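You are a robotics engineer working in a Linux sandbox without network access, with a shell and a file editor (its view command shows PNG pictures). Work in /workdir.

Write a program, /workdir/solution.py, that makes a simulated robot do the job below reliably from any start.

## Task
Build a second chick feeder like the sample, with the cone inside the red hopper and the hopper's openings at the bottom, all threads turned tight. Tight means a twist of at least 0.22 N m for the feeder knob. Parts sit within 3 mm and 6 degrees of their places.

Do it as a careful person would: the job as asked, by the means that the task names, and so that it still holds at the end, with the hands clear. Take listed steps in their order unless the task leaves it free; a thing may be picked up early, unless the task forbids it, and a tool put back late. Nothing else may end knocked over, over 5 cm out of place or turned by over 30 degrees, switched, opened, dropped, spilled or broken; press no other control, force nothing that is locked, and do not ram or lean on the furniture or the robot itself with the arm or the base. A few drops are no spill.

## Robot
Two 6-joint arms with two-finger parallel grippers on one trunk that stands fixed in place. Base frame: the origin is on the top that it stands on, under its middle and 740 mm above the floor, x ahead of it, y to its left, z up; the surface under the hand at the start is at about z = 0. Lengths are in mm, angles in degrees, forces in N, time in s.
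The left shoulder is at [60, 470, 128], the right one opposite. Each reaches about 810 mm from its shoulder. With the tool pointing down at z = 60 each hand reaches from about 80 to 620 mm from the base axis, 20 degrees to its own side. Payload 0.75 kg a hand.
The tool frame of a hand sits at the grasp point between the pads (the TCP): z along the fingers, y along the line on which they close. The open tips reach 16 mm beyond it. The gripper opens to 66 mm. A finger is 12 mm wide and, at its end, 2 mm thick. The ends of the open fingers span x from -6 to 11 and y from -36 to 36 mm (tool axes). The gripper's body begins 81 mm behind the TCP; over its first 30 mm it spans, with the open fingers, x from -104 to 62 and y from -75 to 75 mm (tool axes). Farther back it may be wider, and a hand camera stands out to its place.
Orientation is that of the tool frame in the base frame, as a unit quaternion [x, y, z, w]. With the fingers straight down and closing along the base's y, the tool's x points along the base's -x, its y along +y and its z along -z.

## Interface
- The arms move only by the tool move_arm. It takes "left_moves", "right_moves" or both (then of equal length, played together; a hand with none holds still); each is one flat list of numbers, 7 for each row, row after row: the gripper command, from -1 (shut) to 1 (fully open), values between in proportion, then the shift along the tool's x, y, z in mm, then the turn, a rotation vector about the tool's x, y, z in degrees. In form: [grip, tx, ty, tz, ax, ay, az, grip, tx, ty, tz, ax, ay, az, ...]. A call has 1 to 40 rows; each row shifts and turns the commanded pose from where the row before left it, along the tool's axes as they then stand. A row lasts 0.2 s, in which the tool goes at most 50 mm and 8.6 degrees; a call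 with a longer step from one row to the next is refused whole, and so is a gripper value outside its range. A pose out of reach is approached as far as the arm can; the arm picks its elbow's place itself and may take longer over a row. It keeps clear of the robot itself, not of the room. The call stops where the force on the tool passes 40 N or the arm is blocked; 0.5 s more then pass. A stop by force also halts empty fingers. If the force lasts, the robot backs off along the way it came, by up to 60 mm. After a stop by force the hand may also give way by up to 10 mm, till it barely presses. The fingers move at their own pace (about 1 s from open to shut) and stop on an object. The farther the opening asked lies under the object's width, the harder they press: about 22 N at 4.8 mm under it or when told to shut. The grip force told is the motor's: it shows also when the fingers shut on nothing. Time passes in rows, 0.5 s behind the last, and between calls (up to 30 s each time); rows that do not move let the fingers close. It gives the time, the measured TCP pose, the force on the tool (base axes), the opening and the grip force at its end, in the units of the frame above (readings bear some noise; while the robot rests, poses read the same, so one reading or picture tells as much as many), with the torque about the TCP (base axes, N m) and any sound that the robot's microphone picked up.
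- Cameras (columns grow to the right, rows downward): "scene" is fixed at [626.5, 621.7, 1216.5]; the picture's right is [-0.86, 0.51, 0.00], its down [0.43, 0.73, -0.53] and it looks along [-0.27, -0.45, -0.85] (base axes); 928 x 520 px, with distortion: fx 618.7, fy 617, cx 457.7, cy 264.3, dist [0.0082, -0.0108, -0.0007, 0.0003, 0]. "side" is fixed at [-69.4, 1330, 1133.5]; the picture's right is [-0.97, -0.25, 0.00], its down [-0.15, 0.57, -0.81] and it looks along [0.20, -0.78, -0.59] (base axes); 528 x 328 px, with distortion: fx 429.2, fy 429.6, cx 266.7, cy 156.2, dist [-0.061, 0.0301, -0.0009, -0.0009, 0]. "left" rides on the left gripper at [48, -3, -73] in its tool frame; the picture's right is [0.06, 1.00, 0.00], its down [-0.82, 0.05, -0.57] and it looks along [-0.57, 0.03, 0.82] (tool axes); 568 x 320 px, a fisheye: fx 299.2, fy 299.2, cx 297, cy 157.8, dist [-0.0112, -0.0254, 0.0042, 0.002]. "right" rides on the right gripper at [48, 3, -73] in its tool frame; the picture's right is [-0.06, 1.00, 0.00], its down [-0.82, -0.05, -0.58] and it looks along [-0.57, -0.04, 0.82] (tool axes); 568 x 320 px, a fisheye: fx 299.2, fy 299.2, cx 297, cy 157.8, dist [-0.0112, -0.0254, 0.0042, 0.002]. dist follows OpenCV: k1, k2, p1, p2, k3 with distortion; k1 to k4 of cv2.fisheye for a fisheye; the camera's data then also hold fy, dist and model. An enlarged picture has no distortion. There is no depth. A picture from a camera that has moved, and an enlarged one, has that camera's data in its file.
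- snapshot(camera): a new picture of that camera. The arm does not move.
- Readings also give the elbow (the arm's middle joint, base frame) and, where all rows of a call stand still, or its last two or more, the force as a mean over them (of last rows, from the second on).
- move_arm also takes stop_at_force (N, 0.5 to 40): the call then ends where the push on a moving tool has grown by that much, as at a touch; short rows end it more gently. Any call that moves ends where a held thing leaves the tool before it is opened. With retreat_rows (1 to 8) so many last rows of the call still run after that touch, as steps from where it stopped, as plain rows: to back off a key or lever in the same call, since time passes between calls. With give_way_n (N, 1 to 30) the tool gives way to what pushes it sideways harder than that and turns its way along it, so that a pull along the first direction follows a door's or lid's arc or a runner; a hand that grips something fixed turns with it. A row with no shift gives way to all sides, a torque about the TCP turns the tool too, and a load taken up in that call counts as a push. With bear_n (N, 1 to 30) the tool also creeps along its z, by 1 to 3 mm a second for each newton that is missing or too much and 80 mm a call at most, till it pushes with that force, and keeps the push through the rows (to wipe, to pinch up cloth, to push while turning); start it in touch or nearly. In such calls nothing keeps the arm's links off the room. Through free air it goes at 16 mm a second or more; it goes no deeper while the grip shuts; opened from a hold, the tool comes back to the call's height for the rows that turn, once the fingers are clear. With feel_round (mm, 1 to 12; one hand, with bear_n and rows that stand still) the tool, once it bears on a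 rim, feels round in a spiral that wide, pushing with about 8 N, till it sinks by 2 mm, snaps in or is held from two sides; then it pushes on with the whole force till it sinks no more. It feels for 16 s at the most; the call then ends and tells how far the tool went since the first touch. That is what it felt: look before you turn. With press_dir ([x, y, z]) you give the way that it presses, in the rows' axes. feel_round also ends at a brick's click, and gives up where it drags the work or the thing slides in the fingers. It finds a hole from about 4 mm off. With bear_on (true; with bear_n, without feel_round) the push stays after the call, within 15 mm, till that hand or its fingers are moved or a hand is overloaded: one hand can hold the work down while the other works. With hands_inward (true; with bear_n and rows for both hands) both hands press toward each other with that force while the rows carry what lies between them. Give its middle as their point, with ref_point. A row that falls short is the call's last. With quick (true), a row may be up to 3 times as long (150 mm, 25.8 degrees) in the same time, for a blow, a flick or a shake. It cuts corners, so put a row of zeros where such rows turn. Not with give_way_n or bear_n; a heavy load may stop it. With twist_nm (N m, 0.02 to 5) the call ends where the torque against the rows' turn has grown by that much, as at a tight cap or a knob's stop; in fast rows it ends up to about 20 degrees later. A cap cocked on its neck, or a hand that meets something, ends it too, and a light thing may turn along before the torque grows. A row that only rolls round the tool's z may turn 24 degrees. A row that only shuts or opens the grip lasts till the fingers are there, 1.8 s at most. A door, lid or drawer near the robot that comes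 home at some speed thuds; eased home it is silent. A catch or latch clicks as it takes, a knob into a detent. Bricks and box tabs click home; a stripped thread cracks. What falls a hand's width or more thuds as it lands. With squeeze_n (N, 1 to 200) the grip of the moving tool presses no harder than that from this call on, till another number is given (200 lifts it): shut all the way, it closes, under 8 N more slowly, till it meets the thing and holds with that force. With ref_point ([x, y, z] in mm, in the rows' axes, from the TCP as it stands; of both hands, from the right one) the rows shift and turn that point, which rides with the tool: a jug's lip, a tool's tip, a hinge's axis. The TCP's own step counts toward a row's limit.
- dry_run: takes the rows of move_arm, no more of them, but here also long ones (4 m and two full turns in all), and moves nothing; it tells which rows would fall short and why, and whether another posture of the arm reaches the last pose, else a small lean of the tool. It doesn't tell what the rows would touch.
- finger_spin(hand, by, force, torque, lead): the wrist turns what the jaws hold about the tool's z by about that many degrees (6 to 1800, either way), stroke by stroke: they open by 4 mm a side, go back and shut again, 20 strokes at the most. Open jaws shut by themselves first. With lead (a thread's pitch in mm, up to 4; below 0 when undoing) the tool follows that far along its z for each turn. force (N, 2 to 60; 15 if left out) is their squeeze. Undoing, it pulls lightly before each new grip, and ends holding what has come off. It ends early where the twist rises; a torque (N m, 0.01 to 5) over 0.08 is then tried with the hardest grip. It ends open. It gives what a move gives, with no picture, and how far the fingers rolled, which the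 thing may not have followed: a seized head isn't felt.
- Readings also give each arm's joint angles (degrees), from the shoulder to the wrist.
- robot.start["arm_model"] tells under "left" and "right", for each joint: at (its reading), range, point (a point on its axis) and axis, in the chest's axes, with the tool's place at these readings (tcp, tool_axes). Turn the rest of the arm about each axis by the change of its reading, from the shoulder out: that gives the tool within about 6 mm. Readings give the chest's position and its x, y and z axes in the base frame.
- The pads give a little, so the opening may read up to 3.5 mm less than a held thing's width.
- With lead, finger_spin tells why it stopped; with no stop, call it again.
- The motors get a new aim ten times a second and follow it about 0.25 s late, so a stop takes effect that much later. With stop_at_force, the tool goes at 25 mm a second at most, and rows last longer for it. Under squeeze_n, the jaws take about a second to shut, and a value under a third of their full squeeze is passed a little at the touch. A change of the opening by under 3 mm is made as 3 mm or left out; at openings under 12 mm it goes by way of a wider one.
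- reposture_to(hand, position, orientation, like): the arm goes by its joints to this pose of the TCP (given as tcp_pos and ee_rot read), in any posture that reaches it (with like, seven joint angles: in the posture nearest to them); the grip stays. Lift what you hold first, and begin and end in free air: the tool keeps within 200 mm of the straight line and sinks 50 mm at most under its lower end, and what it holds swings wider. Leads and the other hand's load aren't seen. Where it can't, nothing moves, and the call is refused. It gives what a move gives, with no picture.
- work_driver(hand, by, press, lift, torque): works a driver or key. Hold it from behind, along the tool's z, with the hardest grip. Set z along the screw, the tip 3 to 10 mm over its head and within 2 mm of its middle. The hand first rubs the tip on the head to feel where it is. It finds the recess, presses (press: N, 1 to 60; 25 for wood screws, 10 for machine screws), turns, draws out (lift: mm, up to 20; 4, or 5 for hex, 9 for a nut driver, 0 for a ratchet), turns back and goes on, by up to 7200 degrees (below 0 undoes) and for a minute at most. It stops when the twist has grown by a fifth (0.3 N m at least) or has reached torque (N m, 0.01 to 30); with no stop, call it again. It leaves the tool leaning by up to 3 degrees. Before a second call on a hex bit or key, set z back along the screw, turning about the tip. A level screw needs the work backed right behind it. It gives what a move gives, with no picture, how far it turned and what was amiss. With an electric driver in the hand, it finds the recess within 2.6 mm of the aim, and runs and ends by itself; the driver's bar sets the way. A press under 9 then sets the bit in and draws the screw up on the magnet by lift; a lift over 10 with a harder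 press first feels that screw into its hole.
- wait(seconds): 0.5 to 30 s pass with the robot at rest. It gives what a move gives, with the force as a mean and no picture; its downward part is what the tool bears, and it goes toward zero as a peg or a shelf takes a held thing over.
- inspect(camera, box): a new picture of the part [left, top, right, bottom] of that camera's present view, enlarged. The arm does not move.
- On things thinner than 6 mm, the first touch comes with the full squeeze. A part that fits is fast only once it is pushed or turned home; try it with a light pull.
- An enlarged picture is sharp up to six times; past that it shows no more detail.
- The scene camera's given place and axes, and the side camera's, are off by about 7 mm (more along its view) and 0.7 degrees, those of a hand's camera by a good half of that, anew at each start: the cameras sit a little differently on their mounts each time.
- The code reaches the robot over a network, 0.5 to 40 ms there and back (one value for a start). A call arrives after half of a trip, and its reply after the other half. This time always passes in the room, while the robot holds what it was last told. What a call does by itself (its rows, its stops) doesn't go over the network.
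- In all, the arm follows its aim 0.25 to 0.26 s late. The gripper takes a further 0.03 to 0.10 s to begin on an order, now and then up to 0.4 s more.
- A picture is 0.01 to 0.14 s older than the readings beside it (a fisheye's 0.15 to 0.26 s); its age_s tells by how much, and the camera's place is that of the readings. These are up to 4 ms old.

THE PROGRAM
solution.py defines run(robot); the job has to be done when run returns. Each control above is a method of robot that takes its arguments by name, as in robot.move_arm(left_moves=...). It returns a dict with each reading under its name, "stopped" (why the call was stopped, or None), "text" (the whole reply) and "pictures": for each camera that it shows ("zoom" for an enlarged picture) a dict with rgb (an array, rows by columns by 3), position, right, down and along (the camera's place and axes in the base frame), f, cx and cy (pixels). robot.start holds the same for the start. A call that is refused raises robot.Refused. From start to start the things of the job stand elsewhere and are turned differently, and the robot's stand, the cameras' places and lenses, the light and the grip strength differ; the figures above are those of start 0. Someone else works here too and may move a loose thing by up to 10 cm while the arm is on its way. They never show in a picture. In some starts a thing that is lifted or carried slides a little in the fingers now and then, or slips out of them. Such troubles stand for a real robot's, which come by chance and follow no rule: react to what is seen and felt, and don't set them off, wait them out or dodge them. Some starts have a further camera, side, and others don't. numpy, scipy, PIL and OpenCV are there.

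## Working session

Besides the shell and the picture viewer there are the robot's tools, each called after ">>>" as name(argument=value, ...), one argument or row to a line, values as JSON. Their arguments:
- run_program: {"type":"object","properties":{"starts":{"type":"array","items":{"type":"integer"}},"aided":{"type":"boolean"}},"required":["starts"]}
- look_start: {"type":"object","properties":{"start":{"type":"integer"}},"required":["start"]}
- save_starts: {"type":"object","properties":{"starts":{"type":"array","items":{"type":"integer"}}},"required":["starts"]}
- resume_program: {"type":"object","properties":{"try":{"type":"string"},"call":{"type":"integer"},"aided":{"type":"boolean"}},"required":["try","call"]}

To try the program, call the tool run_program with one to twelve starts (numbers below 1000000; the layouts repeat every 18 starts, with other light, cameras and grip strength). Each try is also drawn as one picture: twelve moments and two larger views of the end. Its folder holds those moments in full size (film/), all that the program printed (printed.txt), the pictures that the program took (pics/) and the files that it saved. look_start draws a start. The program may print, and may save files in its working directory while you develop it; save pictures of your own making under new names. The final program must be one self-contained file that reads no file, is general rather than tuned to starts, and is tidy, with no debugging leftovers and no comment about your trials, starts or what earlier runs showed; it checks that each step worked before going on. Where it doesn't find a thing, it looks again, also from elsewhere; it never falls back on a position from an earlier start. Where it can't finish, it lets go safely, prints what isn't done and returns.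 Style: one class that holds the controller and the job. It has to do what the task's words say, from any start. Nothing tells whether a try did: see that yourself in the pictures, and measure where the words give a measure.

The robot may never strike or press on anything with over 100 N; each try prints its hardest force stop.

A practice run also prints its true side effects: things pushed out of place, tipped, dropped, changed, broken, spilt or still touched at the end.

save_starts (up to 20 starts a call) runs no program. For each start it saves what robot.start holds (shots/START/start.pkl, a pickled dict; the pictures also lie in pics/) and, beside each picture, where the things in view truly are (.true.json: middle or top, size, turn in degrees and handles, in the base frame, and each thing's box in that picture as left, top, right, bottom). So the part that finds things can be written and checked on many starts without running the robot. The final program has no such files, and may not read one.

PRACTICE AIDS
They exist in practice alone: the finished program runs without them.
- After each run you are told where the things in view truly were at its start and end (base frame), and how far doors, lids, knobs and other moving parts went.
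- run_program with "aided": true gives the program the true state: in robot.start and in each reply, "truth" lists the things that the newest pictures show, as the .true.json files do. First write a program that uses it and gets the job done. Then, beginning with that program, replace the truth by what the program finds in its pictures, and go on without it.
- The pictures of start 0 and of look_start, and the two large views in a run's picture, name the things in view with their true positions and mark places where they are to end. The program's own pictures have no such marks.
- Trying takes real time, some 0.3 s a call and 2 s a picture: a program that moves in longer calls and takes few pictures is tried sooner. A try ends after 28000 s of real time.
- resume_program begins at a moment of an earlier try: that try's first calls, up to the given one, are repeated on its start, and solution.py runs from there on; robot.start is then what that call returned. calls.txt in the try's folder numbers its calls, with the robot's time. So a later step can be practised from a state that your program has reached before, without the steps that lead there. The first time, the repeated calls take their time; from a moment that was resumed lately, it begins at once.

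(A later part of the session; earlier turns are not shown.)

```bash
cd /workdir; cat src/e_handle.py
```

```text
    # ---- choosing how to take a part

    def best_heading(self, hand, pose, grip, backs, lifts, opening, columns, headings=None):
        """How to turn the pose for the tool to have the most room: in the grip, drawn back from it and lifted."""
        hull, bearing = hand_points(opening), self.bearing(hand, pose[:3, 3])
        best = SimpleNamespace(merit=-np.inf, room=-np.inf, heading=0.0, hand=hand, pose=pose, grip=grip, short=0.0)
        for heading in bearing + np.arange(-180, 180, 15) if headings is None else headings:
            tool = spun(pose, heading) @ grip
            tools = [backed(tool, back) for back in backs] + [moved(tool, (0, 0, lift)) for lift in lifts]
            if not all(clears_table(each, opening) and self.reaches(hand, each, 2) for each in tools):
                continue
            room = min(clearance(carry(each, hull), columns) for each in tools)
            strain = abs(wrap(np.degrees(np.arctan2(-tool[0, 1], tool[1, 1])) - bearing)) / 40
            strain += max(0, 50 - min(self.joints_for(hand, each)[2] for each in tools)) / 4
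            strain += 8 * abs(tool[2, 1]) + max(0, 130 - lean_of(tool)) / 3 + self.random.uniform(0, self.unrest)
            if min(room, 14) - strain > best.merit:
                best = altered(best, merit=min(room, 14) - strain, room=room, heading=heading)
        return best

    def way_to_take(self, hand, name, pose, grip):
        """The best heading at which to take, or to leave, the part in that pose."""
        columns = self.obstacles(self.things.get(name, pose))
        if name == "dish":
            columns += columns_of(name, pose)[:2]
            columns += [each for part, place in self.fitted for each in columns_of(part, moved(pose @ place, 6 * DOWN))]
        return self.best_heading(hand, pose, grip, (0, 20, way_in(name) + 35), (35,), opening_for(name, pose, grip), columns)

    def way_to_seat(self, hand, name, seat, grip, twist=0.0, short=0.0):
        """The best heading at which to fit the part. The ring only goes on where its holes meet the bars."""
        top = (ENTRY[name] if name == "bar" else ROD_TOP) + 14 - seat[2, 3] - short
        headings = yaw_of(self.things["dish"]) - twist + SOCKET_STEP * np.arange(7) if name == "ring" else None
        return self.best_heading(hand, moved(seat, (0, 0, short)), grip, (0, way_in(name)), (top / 2, top),
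                                 min(width_in(name, grip) + 6, OPEN), self.obstacles(self.things.get(name)), headings)

    # ---- taking and holding

    def pick(self, name, take, lift=32.0):
        """Takes the part in the way that was chosen, from where the pictures on the way in show it."""
        hand, pose, arm, back = take.hand, take.pose, self.arms[take.hand], way_in(name)
        way = spun(pose, take.heading)[:3, 0]

        def grasp(distance):
            return backed(turned_to(pose, way) @ take.grip, distance)

        if name in self.things:
            self.things[name] = pose
        self.set_opening(hand, opening_for(name, pose, take.grip))
        self.make_way(hand, pose[:3, 3])
        self.travel(hand, grasp(back + 35))
        pose = self.locate(hand, name, pose)
        for distance in (back + 18, back + 6):
            self.glide(hand, grasp(distance), 6)
        pose = self.locate(hand, name, pose)
        if self.advance(hand, grasp(0), (0, 0, PINCH), 8, grasp(0)[:3, 2]) > 4:
            self.let_go(hand, name)
            raise Setback(f"the fingers didn't get round the {name}")
        self.set_opening(hand, 0)
        part = pose if SOLIDS[name].sockets else turned_to(pose, way)
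        arm.held = SimpleNamespace(name=name, pose=invert(self.tool(hand)) @ part, grip=take.grip, short=take.short,
                                   twist=twist_of(part, way), seated=not lift)
        if not self.is_holding(hand):
            self.let_go(hand, name)
            raise Setback(f"the fingers didn't close on the {name}")
        self.forget(name, pose)
        if lift:
            self.glide(hand, moved(self.tool(hand), (0, 0, lift)), 4)

    def forget(self, name, pose):
        """Notes that the part no longer stands at that pose."""
        self.last_places[name] = pose[:3, 3]
        if self.things.pop(name, None) is None:
            self.slots.remove(min(self.slots, key=lambda slot: length(self.slot_pose(slot)[:3, 3] - pose[:3, 3])))

    def slot_pose(self, slot):
        return self.things["rack"] @ upright(*slot, RACK_FOOT)

    def locate(self, hand, name, pose):
        """The pose of a part that should be near this one, from a new picture."""
        racked = name not in self.things
        if racked:
            found = self.measure(hand, name, pose, 5, (6, 6, 1.2, 1, 1, 1), own=pose)
        elif name == "dish":
            found = self.measure(hand, name, pose, least=0.58 if len(self.fitted) <= ORDER.index("ring") else 0.5)
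        elif lean_of(pose) > 4 or pose[2, 3] > 5:
            found = self.measure(hand, name, pose, 8, np.divide(ANYHOW, 2))
        else:
            found = self.measure(hand, name, pose)
            found = found if found and (found.score > 0.85 or self.is_credible(name, found, 0.25)) else None
        if found is None:
            self.forget(name, pose)
            raise Setback(f"the {name} isn't where it was")
        if racked:
            shift = found.pose[:3, 3] - pose[:3, 3]
            self.things["rack"] = moved(self.things["rack"], shift)
            return moved(pose, shift)
        if name in self.last_places and lean_of(found.pose) < 20 and is_reversed(found.view, name, found.pose):
            self.things[name] = found.pose @ end_over_end(name)
            raise Setback(f"the {name} stands upside down")
        self.things[name] = found.pose
        return found.pose

    def check_hold(self, hand):
        """Measures how the part sits between the fingers."""
        arm = self.arms[hand]
        model, part = part_model(arm.held.name), SOLIDS[arm.held.name]
        middle = carry(arm.held.pose, model.middle)
        view = self.look(hand, carry(self.tool(hand), middle), max(part.radius, part.height / 3) + 12)
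        view.camera = arm.mount
        guesses = [turned_about(arm.held.pose, (0, 0, PINCH), (0, swing, 0)) for swing in (0, 2.5, -2.5, 5, -5, 9, -9)]
        found = best_fit(view, model, guesses, (4, 1.5, 4, 2, 6, 2), 6)
        if found.score > 0.5:
            arm.held.pose = found.pose

    def let_go(self, hand, name):
        """Takes the push off, opens the fingers and draws them off the part."""
        held, self.arms[hand].held = self.arms[hand].held, None
        self.last_places[name] = carry(self.tool(hand), held.pose[:3, 3] if held else (0, 0, 0))
        self.follow(hand, [self.joints(hand)], touching=True)
        if not self.arms[hand].opening:
            self.set_opening(hand, self.width(hand) + 9)
        self.glide(hand, backed(self.tool(hand), way_in(name)), 6)

    # ---- setting down

    def put_down(self, hand, place):
        """Sets the held part down in that pose."""
        held = self.arms[hand].held
        place = place @ upright(yaw=held.twist)
        if held.name == "dish":
            self.glide(hand, moved(place @ invert(held.pose), (0, 0, 7)), 6)
        else:
            over = 30 + RACK_TOP * (held.name == "bar")
            self.travel(hand, moved(place @ invert(held.pose), (0, 0, over)))
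            self.check_hold(hand)
            self.glide(hand, moved(place @ invert(held.pose), (0, 0, over - 18)), 5)
        if self.advance(hand, place @ invert(held.pose), held.pose[:3, 3], slack=1, beyond=4, push=6) > 10:
            self.bad_spots.append(column(place[:2, 3], 30, 0, 10))
            raise Setback(f"the {held.name} can't be set down there")
        self.let_go(hand, held.name)
        self.things[held.name] = place

    def places_for(self, hand, name, standing):
        """Poses in which to leave a part, best first: roomy, and within reach of this hand and of the one at the dish."""
        if name == "bar" and standing:
            return [self.slot_pose(slot) for slot in RACK_SLOTS.tolist() if slot not in self.slots]
        origin, worker = self.things.get(name, self.tool(hand)), self.worker() if standing else hand
        spots, room = self.free_spots(max(SOLIDS[name].radius, 0 if standing else SOLIDS[name].height / 2 + 20), origin)
        costs = [max(0, self.distance(worker, spot) - 470) + max(0, self.distance(hand, spot) - 560)
                 + 0.1 * length(spot - origin[:2, 3]) + 2 * max(0, 55 - gap) for spot, gap in zip(spots, room)]
        spots = [spots[index] for index in np.argsort(costs)[:900:8] if room[index] > 12]
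        if standing:
            return [upright(*spot) for spot in spots]
        return [upright(*spot, 0, yaw) @ resting_poses(name)[1] for spot in spots[::10] for yaw in range(0, 360, 40)]

    def is_handy(self, name, pose):
        """Whether the hand at the dish can take a standing part, or some hand can stand up a lying one."""
        hands, grips = [self.worker()], grips_on(name)
        if name == "bar" or is_fallen(name, pose):
            hands, grips = HANDS, [grip for grip in all_grips_on(name) if can_stand(name, grip)][:11]
        takes = (self.way_to_take(hand, name, pose, grip) for hand in hands for grip in grips)
        return any(take.room > 6 and take.merit > 5 * is_fallen(name, pose) for take in takes)

    def put_aside(self, hand):
        """Sets the held part down at a free place, standing if the grip allows it."""
        held = self.arms[hand].held
        for standing in (True, False) if can_stand(held.name, held.grip) else (False,):
            for place in self.places_for(hand, held.name, standing):
                leave = self.way_to_take(hand, held.name, place, held.grip)
                if leave.room > 5:
                    return self.put_down(hand, spun(place, leave.heading))
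        raise Setback(f"there is no place to put the {held.name}")

    def restage(self, name):
        """Stands a part where the hand at the dish can take it; failing that, lays it such that it can be stood up."""
        pose, grips = self.things[name], all_grips_on(name)
        takes = [self.way_to_take(hand, name, pose, grip) for grip in grips for hand in HANDS]
        ranked = sorted(enumerate(takes), key=lambda entry: 3 * entry[0] / len(takes) - entry[1].merit)
        for standing in (False,) if name == "bar" else (True, False) if is_fallen(name, pose) else (True,):
            usable = [take for _, take in ranked if take.room > (2 if standing else -2)
                      and (can_stand(name, take.grip) or not standing)]
            for hand in dict.fromkeys(take.hand for take in usable):
                for place in self.places_for(hand, name, standing):
                    for take in [take for take in usable if take.hand == hand][:4]:
                        leave = self.way_to_take(hand, name, place, take.grip)
                        if leave.room > 10 and leave.merit > 5 * (not standing) and self.is_handy(name, place):
                            self.pick(name, take)
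                            return self.put_down(hand, spun(place, leave.heading))
        self.forget(name, pose)
        raise Setback(f"no hand can get at the {name}")
```

```bash
cd /workdir; cat src/a_head.py
```

```text
"""Builds a chick feeder: cone, guard bars, guard ring, hopper tube, lid and knob onto the dish.

Lengths are in mm and angles in degrees. A pose is a 4 x 4 matrix. A part's frame sits at the
middle of its foot, with z along its axis.
"""
from functools import lru_cache
from types import SimpleNamespace

import cv2
import numpy as np
from scipy.optimize import least_squares
from scipy.spatial.transform import Rotation

HANDS = ("left", "right")
OTHER = {"left": "right", "right": "left"}
INWARD = {"left": -1, "right": 1}

# Arm. Joints: azimuth, rise of the upper arm, bend of the elbow, and three of the wrist.
UPPER_ARM, FOREARM, WRIST_TO_TCP = 306.0, 300.0, 200.0
WRIST_TO_TOOL = np.array([[0.0, 0, 1], [0, 1, 0], [-1, 0, 0]])
JOINT_LOW = np.array([-96, 12, 14, -110, 18, -168])
JOINT_HIGH = np.array([96, 150, 160, 110, 122, 168])
JOINT_PLAY = np.array([0.12, 0.75, 0.45, 0.08, 0.18, 0.2])
OPEN, FINGERTIP = 66.0, 16.0
SAFE_HEIGHT, ROD_TOP = 200.0, 165.0
DOWN = np.array([0.0, 0, -1])

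# Parts. A profile lists (radius, height) from the foot over the outside to the top; rims are the
# profile's corners that show as edges, and sockets give the height and radius of the bars' holes.
SOCKET_STEP = 360 / 7
SOCKETS = 69 * np.array([[np.cos(a), np.sin(a)] for a in np.radians(np.arange(7) * SOCKET_STEP)])
RACK_SLOTS = np.array([(28, y) for y in (-75, -25, 25, 75)] + [(-28, y) for y in (-50, 0, 50)])
RACK_HALF, RACK_TOP, RACK_FOOT = np.array([50.0, 100.0]), 20.0, 4.0


def solid(profile, rims, colour="wood", sockets=None):
    profile = np.array(profile, float)
    return SimpleNamespace(profile=profile, rims=rims, colour=colour, sockets=sockets,
                           radius=profile[:, 0].max(), height=profile[:, 1].max())


SOLIDS = {
    "dish": solid([(0, 0), (83, 0), (85, 2), (85, 25.8), (83, 27.8), (55, 27.8), (54, 11), (4, 11),
                   (4, 164), (3, 165), (0, 165)], [2, 3, 4, 5, 6, 9], sockets=(27.8, 5.2)),
    "bar": solid([(0, 0), (2.5, 0), (5, 2.5), (5, 16), (8, 16), (8, 23), (7, 24), (8, 25), (8, 69),
                  (7, 70), (8, 71), (8, 78), (5, 78), (5, 91.5), (2.5, 94), (0, 94)],
                 [1, 2, 4, 10, 11, 12, 13, 14]),
    "cone": solid([(4.5, 0), (23, 0), (23, 5), (9, 30), (9, 47), (8, 48), (4.5, 48), (4.5, 0)],
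                  [1, 4, 5, 6]),
    "ring": solid([(29.5, 0), (83.7, 0), (85, 1.3), (85, 10.4), (83.7, 11.7), (31, 11.7),
                   (29.5, 10.2), (29.5, 0)], [0, 2, 3, 4, 5, 6], sockets=(11.7, 5.9)),
    "tube": solid([(24.8, 0), (28, 0), (28, 125), (24.8, 125), (24.8, 0)], [2, 3], "red"),
    "lid": solid([(4.5, 0), (23, 0), (23, 7), (29, 7), (29, 17), (9, 23), (4.5, 23), (4.5, 0)],
                 [3, 4, 6]),
    "knob": solid([(0, 0), (12, 0), (17, 7), (17, 22), (12, 29), (0, 29)], [1, 2, 3, 4], "brown"),
    "slot": solid([(0, 0), (9, 0), (9, RACK_TOP - 0.5), (0, RACK_TOP - 0.5)], None),
}

# Heights over the dish's foot at which a part's foot is home, and at which it has to find its way in.
SEAT = {"cone": 10.5, "bar": 12.0, "ring": 90.0, "tube": 10.5, "lid": 128.5, "knob": 151.0}
ENTRY = {"cone": 165.0, "bar": 28.0, "ring": 106.0, "tube": 102.0, "lid": 165.0, "knob": 165.0}

# The leans at which a fallen part comes to rest, first on the bare table and then against other things,
# and the turns about its axis from which a fit starts.
LYING_LEANS = {"bar": (90, 80), "cone": (108, 25, 50, 80, 135), "ring": (13, 27, 41, 55), "tube": (90, 20, 40, 70),
               "lid": (90, 30, 60, 120, 150, 180), "knob": (90, 125)}
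TURNS = {"dish": (0, 17, 34), "ring": (0, 17, 34), "rack": (0, 180)}

# Circles that tell the foot of a part from its top: their radius and height, how far from there
# their edge may show, and the strength of edge that speaks neither for nor against them.
FOOT_MARKS = {"knob": (4.3, 0, 1, 0.45), "lid": (23.5, 0, 1, 0.5), "tube": (27, 17.5, 2, 0.15)}

# How each part is taken: its width between the fingers, their opening on the way in, the height of
# the pinch over the part's foot, its offsets from the axis, and the tool's tilts, best first.
PINCH = 9.0
GRIPS = {
    "dish": SimpleNamespace(width=8, opening=40, height=128, asides=(0,), tilts=(0, 15, 30, 45)),
    "bar": SimpleNamespace(width=16, opening=32, height=62, asides=(0,), tilts=(0, 12, 24, 34)),
    "cone": SimpleNamespace(width=18, opening=40, height=40, asides=(0,), tilts=(45, 35, 0, 15)),
    "ring": SimpleNamespace(width=55.5, opening=OPEN, height=12.5, asides=(57.3, -57.3), tilts=(30, 40, 50)),
    "tube": SimpleNamespace(width=56, opening=OPEN, height=108, asides=(0,), tilts=(0, 15, 30, 45)),
    "lid": SimpleNamespace(width=58, opening=OPEN, height=13, asides=(0,), tilts=(0, 15, 30, 45)),
    "knob": SimpleNamespace(width=34, opening=54, height=15, asides=(0,), tilts=(0,)),
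}

# A part that only has to be moved may be taken at more tilts, and also at these heights, where it is widest.
ALL_TILTS = (0, 15, 30, 45, -45, 35, -35, 55, -55, 62, -62, 90, -90, 70, -70, 110, -110, 135, -135)
WIDEST_AT = {"bar": (32,), "cone": (3,), "tube": (62, 17)}

# The room that the hand needs at a seat; one finger holds the ring by its hole, close to the rod.
LEAST_ROOM = {"cone": 3, "bar": 3, "ring": -2, "tube": 3, "lid": 3, "knob": 3}

ORDER = ["cone"] + ["bar"] * 7 + ["ring", "tube", "lid", "knob"]
PATIENCE = 8  # setbacks at one step after which the job is given up; four of a kind end it too

# How far a thing may be from where it is expected: along x, y and z, and about them.
ON_TABLE, ANYHOW = (25, 25, 1.2, 0.4, 0.4, 6), (10, 10, 12, 12, 12, 12)

SURE = 0.86  # the share of a fallen part's edges that one picture has to bear out

# Twists in N m as the wrist reads them, its own friction included; the knob needs 0.22 without it.
SEATED_TWIST, LEAST_TWIST, FULL_TWIST = 0.09, 0.34, 0.41


class Setback(Exception):
    """A step that didn't work out."""


# ---------------------------------------------------------------------------------- geometry

def frame(rotation=np.eye(3), position=(0, 0, 0)):
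    pose = np.eye(4)
    pose[:3, :3], pose[:3, 3] = rotation, position
    return pose


def euler(axes, angles):
    return Rotation.from_euler(axes, angles, degrees=True).as_matrix()


def rotation_of(vector):
    return Rotation.from_rotvec(vector, degrees=True).as_matrix()


def vector_of(rotation):
    return Rotation.from_matrix(rotation[:3, :3]).as_rotvec(degrees=True)


def upright(x=0.0, y=0.0, z=0.0, yaw=0.0):
    return frame(euler("z", yaw), (x, y, z))


def moved(pose, shift):
    return frame(pose[:3, :3], pose[:3, 3] + shift)


def backed(tool, distance):
    return moved(tool, -distance * tool[:3, 2])


def invert(pose):
    return frame(pose[:3, :3].T, -pose[:3, :3].T @ pose[:3, 3])


def carry(pose, points):
    return np.asarray(points, float) @ pose[:3, :3].T + pose[:3, 3]


def toward(heading):
    return euler("z", heading)[:, 0]


def turned_about(pose, point, turn):
    return frame(rotation_of(turn), point) @ moved(pose, -np.asarray(point))


def turned_to(pose, way):
    """The pose turned about its own z till its x is nearest to that direction."""
    side = np.cross(pose[:3, 2], way)
    side = side / length(side)
    return frame(np.c_[np.cross(side, pose[:3, 2]), side, pose[:3, 2]], pose[:3, 3])


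def spun(pose, heading):
    """The pose turned about its own z such that, if it were tipped upright, it would have that heading."""
    azimuth = np.degrees(np.arctan2(pose[1, 2], pose[0, 2]))
    return frame(euler("ZYZ", [azimuth, lean_of(pose), heading - azimuth]), pose[:3, 3])


def end_over_end(name):
    return frame(euler("y", 180), (0, 0, SOLIDS[name].height))


def yaw_of(pose):
    return np.degrees(np.arctan2(pose[1, 0], pose[0, 0]))


def twist_of(pose, way):
    """How far the pose's x is turned, about its own z, from that direction."""
    return yaw_of(invert(turned_to(pose, way)) @ pose)


def lean_of(pose):
    return np.degrees(np.arccos(np.clip(pose[2, 2], -1, 1)))


def wrap(angle, period=360.0):
    return (angle + period / 2) % period - period / 2


def length(vector, axis=-1):
    return np.sqrt(np.square(vector).sum(axis))


def pointing(yaw, tilt):
    """Tool axes: the fingers point down, swung by tilt toward the heading yaw, and close level."""
    return euler("ZY", [yaw, -tilt]) @ np.diag([-1.0, 1, -1])


def between(start, goal, share):
    turn = vector_of(start[:3, :3].T @ goal[:3, :3])
    return frame(start[:3, :3] @ rotation_of(turn * share),
                 start[:3, 3] + share * (goal[:3, 3] - start[:3, 3]))


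def forward(shoulder, joints):
    azimuth, rise, bend = joints[:3]
    forearm = euler("ZY", [azimuth, bend - rise])
    tool = forearm @ euler("XYX", joints[3:]) @ WRIST_TO_TOOL
    wrist = shoulder + UPPER_ARM * euler("ZY", [azimuth, -rise])[:, 0] + FOREARM * forearm[:, 0]
    return frame(tool, wrist + WRIST_TO_TCP * tool[:, 2])


def backward(shoulder, pose):
    x, y, z = pose[:3, 3] - WRIST_TO_TCP * pose[:3, 2] - shoulder
    cosine = (x * x + y * y + z * z - UPPER_ARM**2 - FOREARM**2) / (2 * UPPER_ARM * FOREARM)
    bend = np.arccos(np.clip(cosine, -1, 1))
    rise = (np.arctan2(z, np.hypot(x, y))
            + np.arctan2(FOREARM * np.sin(bend), UPPER_ARM + FOREARM * np.cos(bend)))
    arm = np.degrees([np.arctan2(y, x), rise, bend])
    wrist = euler("ZY", [arm[0], arm[2] - arm[1]]).T @ pose[:3, :3] @ WRIST_TO_TOOL.T
    return np.r_[arm, Rotation.from_matrix(wrist).as_euler("XYX", degrees=True)]


def box_points(low, high, step):
    axes = [np.linspace(a, b, int((b - a) / step) + 2) for a, b in zip(low, high)]
    return np.stack(np.meshgrid(*axes), -1).reshape(-1, 3)


HAND_BODY = np.vstack([box_points((-36, -75, -115), (34, 75, -81), 14),
                       box_points((-34, -34, -225), (34, 34, -130), 24),
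                       box_points((36, -12, -86), (62, 12, -62), 12),
                       box_points((-104, -26, -165), (-50, 26, -97), 18)])


@lru_cache
def finger_points(opening):
    """Points on the surface of both fingers, in the tool frame."""
    points = []
    for up in (0, 5, 10, 16, 22, 29, 36, 43, 50, 58, 68, 80, 92):
        ahead, behind = min(5 + 0.37 * up, 29), 5 + 0.2 * up if up < 48 else 30
        for x in np.linspace(-ahead, behind, 3 + up // 16):
            for y in (0.1 * min(up, 60), min(1.5 + 0.44 * up, 29)):
                points += [(x, side * (opening / 2 + y), FINGERTIP - up) for side in (1, -1)]
    return np.array(points)


def hand_points(opening):
    return np.vstack([HAND_BODY, finger_points(opening)])


def clears_table(tool, opening):
    return carry(tool, HAND_BODY)[:, 2].min() > 5 and carry(tool, finger_points(opening))[:, 2].min() > -3


@lru_cache
def solid_points(name):
    """Points on the surface of a part, in its own frame."""
    profile = SOLIDS[name].profile
    rings = np.vstack([np.linspace(a, b, int(length(b - a) / 15) + 1, endpoint=False)
                       for a, b in zip(profile[:-1], profile[1:])])
    points = []
    for radius, z in rings:
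        angles = np.linspace(0, 2 * np.pi, int(radius / 2) + 4, endpoint=False)
        points.append(np.c_[radius * np.cos(angles), radius * np.sin(angles), z + 0 * angles])
    return np.vstack(points)


def column(place, radius, bottom, top, bore=-np.inf):
    """An upright cylinder, which may be hollow."""
    return place[0], place[1], radius, bottom, top, bore


def columns_of(name, pose):
    """Columns that enclose a part."""
    part, foot = SOLIDS[name], pose[:3, 3]
    if lean_of(pose) > 12:
        centres, size = [(0, 0, height) for height in np.linspace(0, part.height, 6)], part.radius
        if name == "ring":
            centres, size = [57 * toward(angle) for angle in range(0, 360, 30)], 30
        return [column(centre, size, centre[2] - size, centre[2] + size) for centre in carry(pose, centres)]
    steps = {"dish": [(85, 0, 28, 54), (85, 0, 11), (4, 11, 165)], "bar": [(8, 0, 78), (5, 78, 94)],
             "cone": [(23, 0, 14), (18, 14, 23), (13, 23, 30), (9, 30, 48)]}
    return [column(foot, radius, foot[2] + low, foot[2] + high, *bore)
            for radius, low, high, *bore in steps.get(name, [(part.radius, 0, part.height)])]


def rack_columns(pose):
    discs = [(0, y, 51) for y in range(-50, 51, 25)] + [(x, y, 17) for x in (-36, 36) for y in (-86, -68, 68, 86)]
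    return [column(carry(pose, (x, y, 0)), radius, 0, RACK_TOP) for x, y, radius in discs]


def clearance(points, columns):
    """The least distance from the points to the columns."""
    x, y, radius, bottom, top, bore = np.array(columns).T
    distances = np.hypot(points[:, :1] - x, points[:, 1:2] - y)
    aside = np.maximum(distances - radius, bore - distances)
    above = np.maximum(points[:, 2:] - top, bottom - points[:, 2:])
    outside = np.hypot(np.maximum(aside, 0), np.maximum(above, 0))
    return np.where(outside > 0, outside, np.maximum(aside, above)).min()


# ------------------------------------------------------------------------------------- grips
# A grip is the tool's pose in the frame of the part, which is counted as turned to the tool's heading.

def is_fallen(name, pose):
    return name != "ring" and lean_of(pose) > 20


def width_in(name, grip):
    """The part's width between the fingers."""
    if abs(grip[2, 1]) > 0.5:
        return SOLIDS[name].height
    usual = abs(carry(grip, (0, 0, PINCH))[2] - GRIPS[name].height) < 5 or name == "dish"
    return GRIPS[name].width if usual else 2 * SOLIDS[name].radius


def opening_for(name, pose, grip):
    """The fingers' opening on the way in; narrower for a fallen part, which may lie against something."""
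    return np.clip(width_in(name, grip) + 10, 0 if is_fallen(name, pose) else GRIPS[name].opening, OPEN)


def way_in(name):
    """How far the tool stays back, along its fingers, for them to be over the part."""
    return min(SOLIDS[name].height - GRIPS[name].height, 60) + FINGERTIP - PINCH + 9


def grips_on(name, tilts=None, height=None):
    grip = GRIPS[name]
    return [backed(frame(pointing(0, tilt), (0, aside, height or grip.height)), PINCH)
            for tilt in tilts or grip.tilts for aside in grip.asides]


@lru_cache
def all_grips_on(name):
    """The grips, across the part and end to end, in which nothing but the fingertips touch it."""
    if name == "ring":
        return grips_on(name)
    grips = [grip for height in (None, *WIDEST_AT.get(name, ())) for grip in grips_on(name, ALL_TILTS, height)]
    if SOLIDS[name].height < OPEN - 10:
        grips += [grips_on(name, (90,), SOLIDS[name].height / 2)[0] @ upright(yaw=turn) for turn in (90, -90)]
    shallower = 2.5 if name == "bar" else 0  # else the fingertips would meet the table
    return [backed(grip, shallower) for grip in grips
            if clearance(carry(grip, hand_points(width_in(name, grip) + 10)), columns_of(name, np.eye(4))) > 0.5]


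def can_stand(name, grip):
    """Whether a hand can stand the part on the table in that grip."""
    return clears_table(grip, opening_for(name, np.eye(4), grip))
```

```bash
cd /workdir; sed -n 230,463p src/b_vision.py; cat dev/off.py; ls runs/049_start11 | head -50
```

```text
    return frame(axes, carry(pose, middle) + step[:3] - axes @ middle)


def cells_of(pixels, ways, shrink):
    """(column, row, direction) of edge points in the edge maps."""
    directions = np.round(np.arctan2(ways[:, 1], ways[:, 0]) * DIRECTIONS / np.pi) % DIRECTIONS
    return np.c_[np.round((pixels + 0.5) / shrink - 0.5) + MARGIN, directions].astype(int).tolist()


def edge_maps(view, shrink):
    """How clearly an edge runs in each direction, at a reduced size; zero where it is masked or explained."""
    if shrink not in view.maps:
        image, blind = (cv2.resize(layer, None, fx=1 / shrink, fy=1 / shrink, interpolation=cv2.INTER_AREA)
                        for layer in (np.sqrt(view.image + 0.004), view.blind))
        across, down = (cv2.Sobel(image, cv2.CV_32F, *order) / 8 * (blind == 0)[..., None] for order in ((1, 0), (0, 1)))
        ways = [toward(angle)[:2].tolist() for angle in np.arange(DIRECTIONS) * 180 / DIRECTIONS]
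        maps = np.array([np.pad(np.clip(length(down * c - across * s) - length(across * c + down * s), -0.02, 0.04), MARGIN)
                         for c, s in ways])
        for model, pose in view.explained:
            edges = visible_edges(altered(view, screens=[]), model, pose, 1.5 * shrink)
            for x, y, direction in cells_of(*trace(view, pose, *edges)[1:], shrink):
                maps[np.arange(direction - 2, direction + 3) % DIRECTIONS, y - 1:y + 2, x - 1:x + 2] = 0
        view.maps[shrink] = maps
    return view.maps[shrink]


def best_shifts(view, model, pose, span, level, spacing=10):
    """(votes, pose) for the two shifts, by up to span across the view or along the table, that match best."""
    middle = carry(pose, model.middle)
    depth = depth_in(view, middle)
    edges = visible_edges(view, model, pose, spacing)
    _, pixels, ways = trace(view, pose, *edges)
    shrink = max(1, int(span * view.focal / depth / 25))
    cells = int(span * view.focal / depth / shrink) + 1
    maps, votes = edge_maps(view, shrink), np.zeros((2 * cells + 1,) * 2, np.float32)
    for x, y, direction in cells_of(pixels, ways, shrink):
        votes += maps[direction, y - cells:y + cells + 1, x - cells:x + cells + 1]
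    peaks = np.argwhere(votes == cv2.dilate(votes, np.ones((5, 5))))
    shifts = []
    for y, x in peaks[np.argsort(-votes[tuple(peaks.T)])[:2]]:
        place = middle + view.camera[:3, :2] @ (x - cells, y - cells) * shrink * depth / view.focal
        ray = place - view.camera[:3, 3]
        if level and ray[2] < -0.25 * length(ray):
            place = place + ray * (middle[2] - place[2]) / ray[2]
        shifts.append((votes[y, x] / np.sqrt(len(edges[0]) + len(pixels) + 1), moved(pose, place - middle)))
    return shifts


def fit(view, model, guess, doubt, span=0.0, turns=(0,)):
    """The model's pose in the view, with the share of its edges that the picture bears out."""
    doubt = np.array(doubt, float)
    results = []
    shifts = best_shifts(view, model, guess, span, doubt[2] < 4) if span else []
    for start in [guess] + [pose for _, pose in shifts]:
        for turn in turns:
            prior, pose = guess @ upright(yaw=turn), start @ upright(yaw=turn)
            results.append((align(view, model, visible_edges(view, model, pose), pose, prior, doubt,
                                  (24, 16, 10, 6, 4, 3)), prior))
    best, prior = max(results, key=lambda result: result[0].score)
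    if best.spread is None:
        return best
    edges = visible_edges(view, model, best.pose)
    best = align(view, model, edges, best.pose, prior, doubt, (5, 3, 3))
    random, idle = np.random.default_rng(0), 0
    while idle < 8 and best.spread is not None:
        step = np.linalg.cholesky(best.spread) @ random.normal(size=6) * random.uniform(0.5, 2)
        trial = align(view, model, edges, nudged(best.pose, model.middle, step), prior, doubt, (8, 5, 3, 3))
        idle = 0 if trial.score > best.score + 0.02 else idle + 1
        best = max(best, trial, key=lambda result: result.score)
    return best


def best_fit(view, model, guesses, *options):
    return max((fit(view, model, guess, *options) for guess in guesses), key=lambda result: result.score)


def silhouette(model, eye, gap):
    """Pairs of points in the model's frame that the eye sees on the model and just beside it."""
    if model.lines:
        rim = np.vstack([np.linspace(a, b, 9)[1:-1] for a, b in model.lines]) * (1, 1, 0)
        outward = np.sign(rim) * (np.abs(rim) > np.r_[RACK_HALF - 0.1, 1])
        return rim - 7 * outward + (0, 0, RACK_TOP), rim + 20 * outward + (0, 0, RACK_TOP / 2)

    def covered(points):
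        behind = points + 3 * (points - eye)
        return np.any([screened(SOLIDS[name].profile, carry(invert(pose), behind), carry(invert(pose), eye))
                       for name, pose in model.pieces], axis=0)

    points, tangents = edge_points(model, eye, max(SOLIDS[name].radius for name, _ in model.pieces) / 4.5)
    normals = np.cross(tangents, points - eye)
    normals *= gap / length(normals)[:, None]
    on, beside = np.vstack([points + normals, points - normals]), np.vstack([points - normals, points + normals])
    border = covered(on) & ~covered(beside)
    on, beside = on[border], beside[border]
    core = (0.25 * on + 0.75 * model.middle)[::2]
    return np.vstack([on, core[covered(core)]]), np.vstack([beside, beside[::2][covered(core)]])


def tint_of(view, colour):
    """A map on which a part of that colour stands about 1 or more above the table."""
    if colour not in view.tints:
        image = view.image + 0.02
        redness = cv2.GaussianBlur(np.log(image[..., 0] / image[..., 1]), (0, 0), 0.8)
        view.tints = {"wood": np.log(image.sum(2)) / 0.45, "red": redness / 0.5, "brown": redness / 0.2}
    return view.tints[colour]


def contrast(view, tint, on, beside, least_seen=0.8):
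    """How well pairs of points, along the last but one axis, show a part against the table."""
    pixels = project(view, np.stack([on, beside]))
    seen = in_sight(view, pixels).all(0)
    x, y = np.moveaxis(np.where(seen[..., None], pixels + 0.5, 0).astype(int), -1, 0)
    steps = np.clip(tint[y[0], x[0]] - tint[y[1], x[1]], -0.5, 1)
    return (steps * seen).sum(-1) / np.maximum(seen.sum(-1), least_seen * max(seen.shape[-1], 1))


def stands_out(view, model, pose, colour, least_seen=0.8):
    on, beside = silhouette(model, carry(invert(pose), view.camera[:3, 3]), 2.5)
    return contrast(view, tint_of(view, colour), carry(pose, on), carry(pose, beside), least_seen)


def spot(view, model, colour, places):
    """The likeliest poses, best first, for the model standing upright at one of the places."""
    tint, eye = tint_of(view, colour), view.camera[:3, 3]
    places = places[in_sight(view, project(view, places + model.middle * (0, 0, 1)))]
    toward = eye - places
    bands = (length(toward[:, :2]) / 50).astype(int)
    gap = 8 if model.lines else 1.5 + max(SOLIDS[name].radius for name, _ in model.pieces) / 14
    found = []
    for band in np.unique(bands):
        here = places[bands == band]
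        pairs = np.stack(silhouette(model, np.array([50 * band + 25, 0, eye[2]]), gap))
        facing = np.arctan2(eye[1] - here[:, 1], eye[0] - here[:, 0])
        for yaws in [a + 0 * facing for a in np.radians(range(0, 180, 8))] if model.lines else [facing]:
            axes = Rotation.from_euler("z", yaws[:, None]).as_matrix().transpose(0, 2, 1)
            kept = np.arange(len(here))
            for stride, least in ((pairs.shape[1] // 7 + 1, 0.3), (1, 0.5)):
                scores = contrast(view, tint, *(pairs[:, None, ::stride] @ axes[kept] + here[kept, None]))
                kept, scores = kept[scores > least], scores[scores > least]
            found += [(score, *here[i, :2], np.degrees(yaws[i])) for score, i in zip(scores, kept)]
    poses = []
    for score, x, y, yaw in sorted(found, reverse=True):
        if all(length(pose[:2, 3] - (x, y)) > 10 * gap for _, pose in poses):
            poses.append((score, upright(x, y, 0, yaw)))
    return poses[:3]


def resting_poses(name):
    """The ways in which a part may rest with its middle over the origin: standing first, then lying."""
    model, poses = part_model(name), [np.eye(4)]
    for lean in LYING_LEANS.get(name, ()):
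        count = int((48 if name in ("bar", "ring", "tube") else 18) * np.sin(np.radians(lean))) + 1
        for yaw in np.arange(count) * 360 / count:
            pose = frame(euler("ZY", [yaw, lean])) @ frame(position=-model.middle)
            poses.append(moved(pose, (0, 0, -carry(pose, solid_points(name))[:, 2].min())))
    return poses


def foot_evidence(view, name, pose):
    """How much the view speaks for the part's foot being where the pose has it."""
    radius, height, slack, neutral = FOOT_MARKS[name]
    around = np.array([toward(angle) for angle in range(0, 360, 4)])
    points = radius * around + (0, 0, height)
    seen = ~screened(SOLIDS[name].profile, points, carry(invert(pose), view.camera[:3, 3]), 2.2)
    _, pixels, ways = trace(view, pose, points[seen], np.cross((0, 0, 1), around)[seen])
    if len(pixels) < 3:
        return 0.0
    strengths = edges_across(view, pixels, ways, int(slack * view.focal / depth_in(view, pose[:3, 3])) + 2)[2]
    return (len(pixels) / len(points))**2 * (strengths.max(1).mean() - neutral)


def is_reversed(view, name, pose):
    """Whether a part whose outline is alike at both ends has its foot at the pose's top."""
    return name in FOOT_MARKS and (foot_evidence(view, name, pose @ end_over_end(name))
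                                   > foot_evidence(view, name, pose) + 0.004)


def share_in_sight(view, model, pose):
    """How much of the model's outline is neither hidden nor masked nor outside the picture."""
    whole = visible_edges(altered(view, screens=[]), model, pose)[0]
    return len(trace(view, pose, *visible_edges(view, model, pose))[0]) / max(len(whole), 1)


def patches(view, name):
    """Places on the table where the picture has a patch of the part's colour and of about its size."""
    part, eye = SOLIDS[name], view.camera[:3, 3]
    tint = tint_of(view, part.colour)
    tint = np.where(view.blind, 0, tint - np.percentile(tint[view.blind == 0], 30))
    levels = np.clip(80 + 40 * tint, 0, 255).astype(np.uint8)
    marked = cv2.subtract(levels, cv2.medianBlur(levels, 121)) > 32
    marked = cv2.morphologyEx(marked.astype(np.uint8), cv2.MORPH_OPEN, np.ones((5, 5)))
    _, _, stats, centres = cv2.connectedComponentsWithStats(marked)
    rays = np.c_[(centres[1:] - view.centre) / view.focal, np.ones(len(centres) - 1)] @ view.camera[:3, :3].T
    depths = (part.radius - eye[2]) / np.minimum(rays[:, 2], -0.01)
    sizes = stats[1:, cv2.CC_STAT_AREA] * (depths / view.focal)**2 / (2 * part.radius * part.height)
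    return ((eye + depths[:, None] * rays) * (1, 1, 0))[(sizes > 0.15) & (sizes < 2.5)]


def colour_at(view, name, pose):
    """How far the picture, where it would show the part, stands above the table in the part's colour or in redness."""
    model = part_model(name)
    pixels = project(view, carry(pose, 0.7 * visible_edges(view, model, pose)[0] + 0.3 * model.middle))
    x, y = pixels[in_sight(view, pixels)].astype(int).T
    tints = [tint_of(view, colour) for colour in {SOLIDS[name].colour, "red" if name == "tube" else "brown"}]
    return max(np.median(tint[y, x]) - np.percentile(tint[view.blind == 0][::20], 25) for tint in tints) if len(x) else 0


def spot_anyhow(view, name, places, is_possible):
    """The likeliest poses, best first, for a part that stands or lies within about 35 mm of one of the places."""
    model, rests, unscreened = part_model(name), resting_poses(name), altered(view, screens=[])

    def likeliest(scored, count, shift, turn):
        poses = []
        for _, pose in sorted(scored, key=lambda entry: -entry[0])[:400]:
            alike = any(length(carry(pose, model.middle) - carry(other, model.middle)) < shift
                        and pose[:3, 2] @ other[:3, 2] >= np.cos(np.radians(turn)) for other in poses)
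            if len(poses) < count and not alike and is_possible(view, name, pose) and colour_at(view, name, pose) > 0.7:
                poses.append(pose)
        return poses

    step = max(2.5, SOLIDS[name].radius / 12)
    shifts = [shift for place in places for rest in rests for shift in
              best_shifts(unscreened, model, moved(rest, place), 35, True, step * view.focal / depth_in(view, place))]
    results = [fit(view, model, guess, ANYHOW, 0, TURNS.get(name, (0,)))
               for guess in likeliest(shifts, min(6 * len(places), 30), 8, 25)]
    return likeliest([(trust_in(view, name, found), found.pose) for found in results
                      if trust_in(view, name, found) > 0.62], 3, 20, 180)


def trust_in(view, name, found):
    """The score of a fit, less for a part that is largely hidden."""
    return found.score - 0.25 * (1 - share_in_sight(view, part_model(name), found.pose))


import sys,pickle; sys.path.insert(0,'/workdir/dev')
from lib import *
np.set_printoptions(suppress=True,precision=1,linewidth=200)
def load(p):
    b=FeederBuilder.__new__(FeederBuilder); b.__dict__.update(pickle.load(open(p,'rb')))
    b.reading={}; [b.__dict__.setdefault(*e) for e in (('bad_spots', []), ('unrest', 0), ('random', np.random.default_rng(0)))]
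    for h,a in b.arms.items():
        T=forward(a.shoulder,a.aim-a.sag-a.sense*JOINT_PLAY)
        b.reading[h+'_tcp_pos']=T[:3,3]; b.reading[h+'_ee_rot']=Rotation.from_matrix(T[:3,:3]).as_quat(); b.reading[h+'_grip_width']=a.opening if not a.held else GRIPS[a.held.name].width-2
    return b
calls.txt
film
film.png
fit001.jpg
fit002.jpg
fit003.jpg
fit004.jpg
fit005.jpg
fit006.jpg
fit007.jpg
fit008.jpg
fit009.jpg
fit010.jpg
fit011.jpg
fit012.jpg
fit013.jpg
fit014.jpg
fit015.jpg
fit016.jpg
fit017.jpg
fit018.jpg
fit019.jpg
fit020.jpg
fit021.jpg
fit022.jpg
fit023.jpg
fit024.jpg
fit025.jpg
fit026.jpg
fit027.jpg
fit028.jpg
fit029.jpg
fit030.jpg
fit031.jpg
fit032.jpg
fit033.jpg
fit034.jpg
fit035.jpg
fit036.jpg
fit037.jpg
fit038.jpg
fit039.jpg
fit040.jpg
fit041.jpg
fit042.jpg
fit043.jpg
fit044.jpg
fit045.jpg
fit046.jpg
fit047.jpg
```

```bash
cd /workdir; ls runs/049_start11 | grep -v '^fit' ; ls runs/049_start11/pics | tail -30; grep -n "fit11[0-9]\|fit14[5-9]\|Setback\|lost" runs/049_start11/printed.txt | tail -40; cat dev/trace.py; cat dev/tail.py
```

```text
calls.txt
film
film.png
log.txt
pics
printed.txt
solution.py
state_106.pkl
state_158.pkl
state_176.pkl
state_198.pkl
state_215.pkl
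state_239.pkl
state_256.pkl
state_279.pkl
state_296.pkl
state_321.pkl
state_338.pkl
state_363.pkl
state_380.pkl
state_400.pkl
state_417.pkl
state_436.pkl
state_450.pkl
state_459.pkl
state_462.pkl
state_466.pkl
state_481.pkl
state_518.pkl
state_534.pkl
state_537.pkl
state_559.pkl
state_562.pkl
state_565.pkl
state_65.pkl
state_681.pkl
state_79.pkl
state_80.pkl
state_83.pkl
view035.pkl
view095.pkl
view108.pkl
view112.pkl
view114.pkl
view118.pkl
view121.pkl
view122.pkl
view123.pkl
view127.pkl
view128.pkl
view131.pkl
view136.pkl
view138.pkl
view139.pkl
view143.pkl
view147.pkl
view149.pkl
view153.pkl
view154.pkl
view155.pkl
view159.pkl
view163.pkl
view164.pkl
view165.pkl
view168.pkl
view171.pkl
view173.pkl
view175.pkl
view176.pkl
view180.pkl
view182.pkl
view187.pkl
view190.pkl
725_zoom.json
725_zoom.png
726_zoom.json
726_zoom.png
727_zoom.json
727_zoom.png
728_zoom.json
728_zoom.png
729_zoom.json
729_zoom.png
730_zoom.json
730_zoom.png
731_zoom.json
731_zoom.png
732_zoom.json
732_zoom.png
733_zoom.json
733_zoom.png
735_left.json
735_left.png
736_zoom.json
736_zoom.png
738_zoom.json
738_zoom.png
739_zoom.json
739_zoom.png
740_zoom.json
740_zoom.png
741_zoom.json
741_zoom.png
1:Setback: the cone isn't between the fingers any more.
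2:Setback: the ring isn't between the fingers any more.
3:Setback: the lid isn't between the fingers any more.
4:Setback: the lid isn't between the fingers any more.
TRACE=('search','calibrate','install','tighten','mate','plan','pick','restage','put_down','lower','press','line_up','recover','verify')

# ===== development only
import pickle, time, traceback, base64, sys
np.set_printoptions(suppress=True, precision=2, linewidth=220)
LOG = open('log.txt', 'w')
T0 = time.time()
def log(*a):
    print(*[round(float(x), 2) if isinstance(x, (float, np.floating)) else x for x in a], file=LOG, flush=True)
def P(T): return f"{T[:3,3].round(1)} yaw {yaw_of(T):.1f} lean {lean_of(T):.1f}"
_fit = best_fit; NPIC = [0]; LAST = [None]
QUIET = [0]
def best_fit(view, model, guesses, *options):
    r = _fit(view, model, guesses, *options); guess = guesses[0]
    if QUIET[0]: return r
    name = '+'.join(sorted({n for n, _ in model.pieces})) or 'fingers'
    im = np.clip(view.image * 255, 0, 255).astype(np.uint8); im[view.blind > 0] = im[view.blind > 0] * 0.75 + (0, 0, 30)
    pts, px, ways = trace(view, r.pose, *visible_edges(view, model, r.pose))
    for p in px: cv2.circle(im, (int(p[0] * 16), int(p[1] * 16)), 14, (0, 255, 0), -1, cv2.LINE_AA, 4)
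    NPIC[0] += 1; cv2.putText(im, f'{NPIC[0]} {name} {r.score:.2f}', (4, 22), 0, 0.7, (0, 255, 255), 2)
    cv2.imwrite(f'fit{NPIC[0]:03d}.jpg', im[..., ::-1], [cv2.IMWRITE_JPEG_QUALITY, 88])
    log(f'   fit{NPIC[0]}', name, f'{r.score:.2f} n{len(px)}', P(r.pose), 'd', (carry(r.pose, model.middle) - carry(guess, model.middle)).round(1))
    return r
_rev = is_reversed
def is_reversed(view, name, pose):
    r = _rev(view, name, pose)
    if name in FOOT_MARKS: log('   reversed?', r, f'{foot_evidence(view, name, pose):.3f} {foot_evidence(view, name, pose @ end_over_end(name)):.3f}', P(pose))
    return r
_anyhow = spot_anyhow
def spot_anyhow(view, name, places, ok):
    QUIET[0] = 1; t = time.process_time(); r = _anyhow(view, name, places, ok); QUIET[0] = 0
    im = np.clip(view.image * 255, 0, 255).astype(np.uint8)
    NPIC[0] += 1; pickle.dump(({**view.__dict__, 'image': im.copy(), 'maps': {}, 'tints': {}}, name, places), open(f'view{NPIC[0]:03d}.pkl', 'wb'))
    for k, f in list(enumerate(r[:4]))[::-1]:
        for p in trace(view, f, *visible_edges(view, part_model(name), f, 3))[1]: cv2.circle(im, (int(p[0]), int(p[1])), 0, [(0, 255, 0), (255, 255, 0), (255, 0, 0), (255, 0, 255)][k], -1)
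    cv2.putText(im, f'{NPIC[0]} {name} ', (4, 22), 0, 0.7, (0, 255, 255), 2)
    cv2.imwrite(f'fit{NPIC[0]:03d}.jpg', im[..., ::-1], [cv2.IMWRITE_JPEG_QUALITY, 92])
    log(f'   anyhow{NPIC[0]}', name, f'{time.process_time() - t:.0f}s', *[f'{carry(f, part_model(name).middle).round(0)}' for f in r[:4]])
    return r
class Spy:
    def __init__(s, robot): s.r = robot; s.n = 0; s.start = robot.start; s.Refused = robot.Refused; s.truth = robot.start.get('truth', [])
    def __getattr__(s, k):
        def call(**a):
            s.n += 1; o = getattr(s.r, k)(**a)
            if o.get('truth'): s.truth = o['truth']
            if o.get('stopped'): log('   STOPPED', k, o['stopped'])
            for line in o['text'].split('\n'):
                if any(w in line.lower() for w in ('sound', 'heard', 'click', 'thud', 'crack', 'short')): log('   TEXT', s.n, line[:200])
            if k in ('finger_spin',): log('   SPIN', a, [l for l in o['text'].split('\n') if not l.startswith(('left_', 'right_', 'chest', 'truth'))][:6])
            return o
        return call
def traced(cls, name):
    f = getattr(cls, name)
    def g(self, *a, **k):
        show = lambda x: (x[:3,3].round(0) if isinstance(x, np.ndarray) and x.shape == (4, 4) else x if isinstance(x, (str, int, float, list)) and len(str(x)) < 80 else '')
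        log(f'[{self.robot.n} t{self.reading["clock"]:.0f}]', name, *[show(x) for x in a])
        if name == 'pick': t = a[1]; log('    take', t.hand, P(t.pose), 'tilt', round((180 - lean_of(t.grip)) * np.sign(t.grip[0, 2] + 1e-9)), 'h', round(carry(t.grip, (0, 0, PINCH))[2]), 'w', width_in(a[0], t.grip), 'room', t.room, 'merit', t.merit)
        if name in SAVE: save(self, name)
        try: r = f(self, *a, **k)
        except (Setback, RuntimeError) as e: log('   RAISED', name, e); raise
        if name == 'pick': state(self, a[1].hand, '->')
        elif name in ('advance', 'seat', 'regrip'): state(self, a[0], f'-> {r if r is None else round(r,1)}')
        elif name == 'plan' and r: log('   ->', r.hand, 'tilt', 180 - lean_of(r.grip), 'aside', r.grip[1, 3], 'short', r.short, 'merit', r.merit, 'head', r.heading)
        elif name in ('find_fallen', 'find_standing', 'confirm') and r: log('   ->', name, round(r.score, 2), P(r.pose))
        elif isinstance(r, (bool, np.bool_, float)) and not (r is True or r is np.True_): log('   ->', name, r)
        return r
    setattr(cls, name, g)
def state(b, h, tag=''):
    a = b.arms[h]; log('   ', tag, 'tool', b.tool(h)[:3, 3].round(1), 'F', np.array(b.reading[h + '_ft_force']), 'w', b.width(h), *(['part', P(b.tool(h) @ a.held.pose)] if a.held else []))
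def save(self, tag):
    state = {k: v for k, v in self.__dict__.items() if k not in ('robot', 'reading')}
    state['lenses'] = {c: {**l, 'rgb': l['rgb'].shape} for c, l in self.lenses.items()}
    pickle.dump(state, open(f'state_{self.robot.n + CALL0}.pkl', 'wb'))
SAVE = ('install', 'tighten', 'mate', 'find', 'restage')
for n in TRACE:
    if hasattr(FeederBuilder, n): traced(FeederBuilder, n)
def report(b):
    for h, a in b.arms.items(): log(h, 'offsets', a.offsets, 'mount', (a.mount[:3, 3] - a.given_mount[:3, 3]))
    for n, T in b.things.items(): log(n, P(T))
def run(robot):
    spy = Spy(robot)
    if STATE:
        b = FeederBuilder.__new__(FeederBuilder); b.__dict__.update(pickle.loads(base64.b64decode(STATE))); b.robot = spy
        b.lenses = {c: {**l, 'rgb': np.zeros(l['rgb'], np.uint8)} for c, l in b.lenses.items()}
        b.__dict__.setdefault('surveyed', True); b.__dict__.setdefault('last_places', {}); [b.__dict__.setdefault(*e) for e in (('bad_spots', []), ('unrest', 0), ('random', np.random.default_rng(0)), ('dish_is_placed', bool(b.fitted)))]; b.slots = [list(map(int, s)) for s in b.slots]
        b.reading = robot.start if 'left_tcp_pos' in robot.start else robot.wait(seconds=0.5)
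        for a in b.arms.values():
            if a.seen_mount is a.given_mount: a.seen_mount = a.given_mount.copy()
    else: b = FeederBuilder(spy)
    try: experiment(b)
    except Exception:
        log(traceback.format_exc()); print(traceback.format_exc()[-400:])
    report(b); save(b, 'end'); log('calls', spy.n, 'cpu', time.process_time(), 'wall', time.time() - T0)
```

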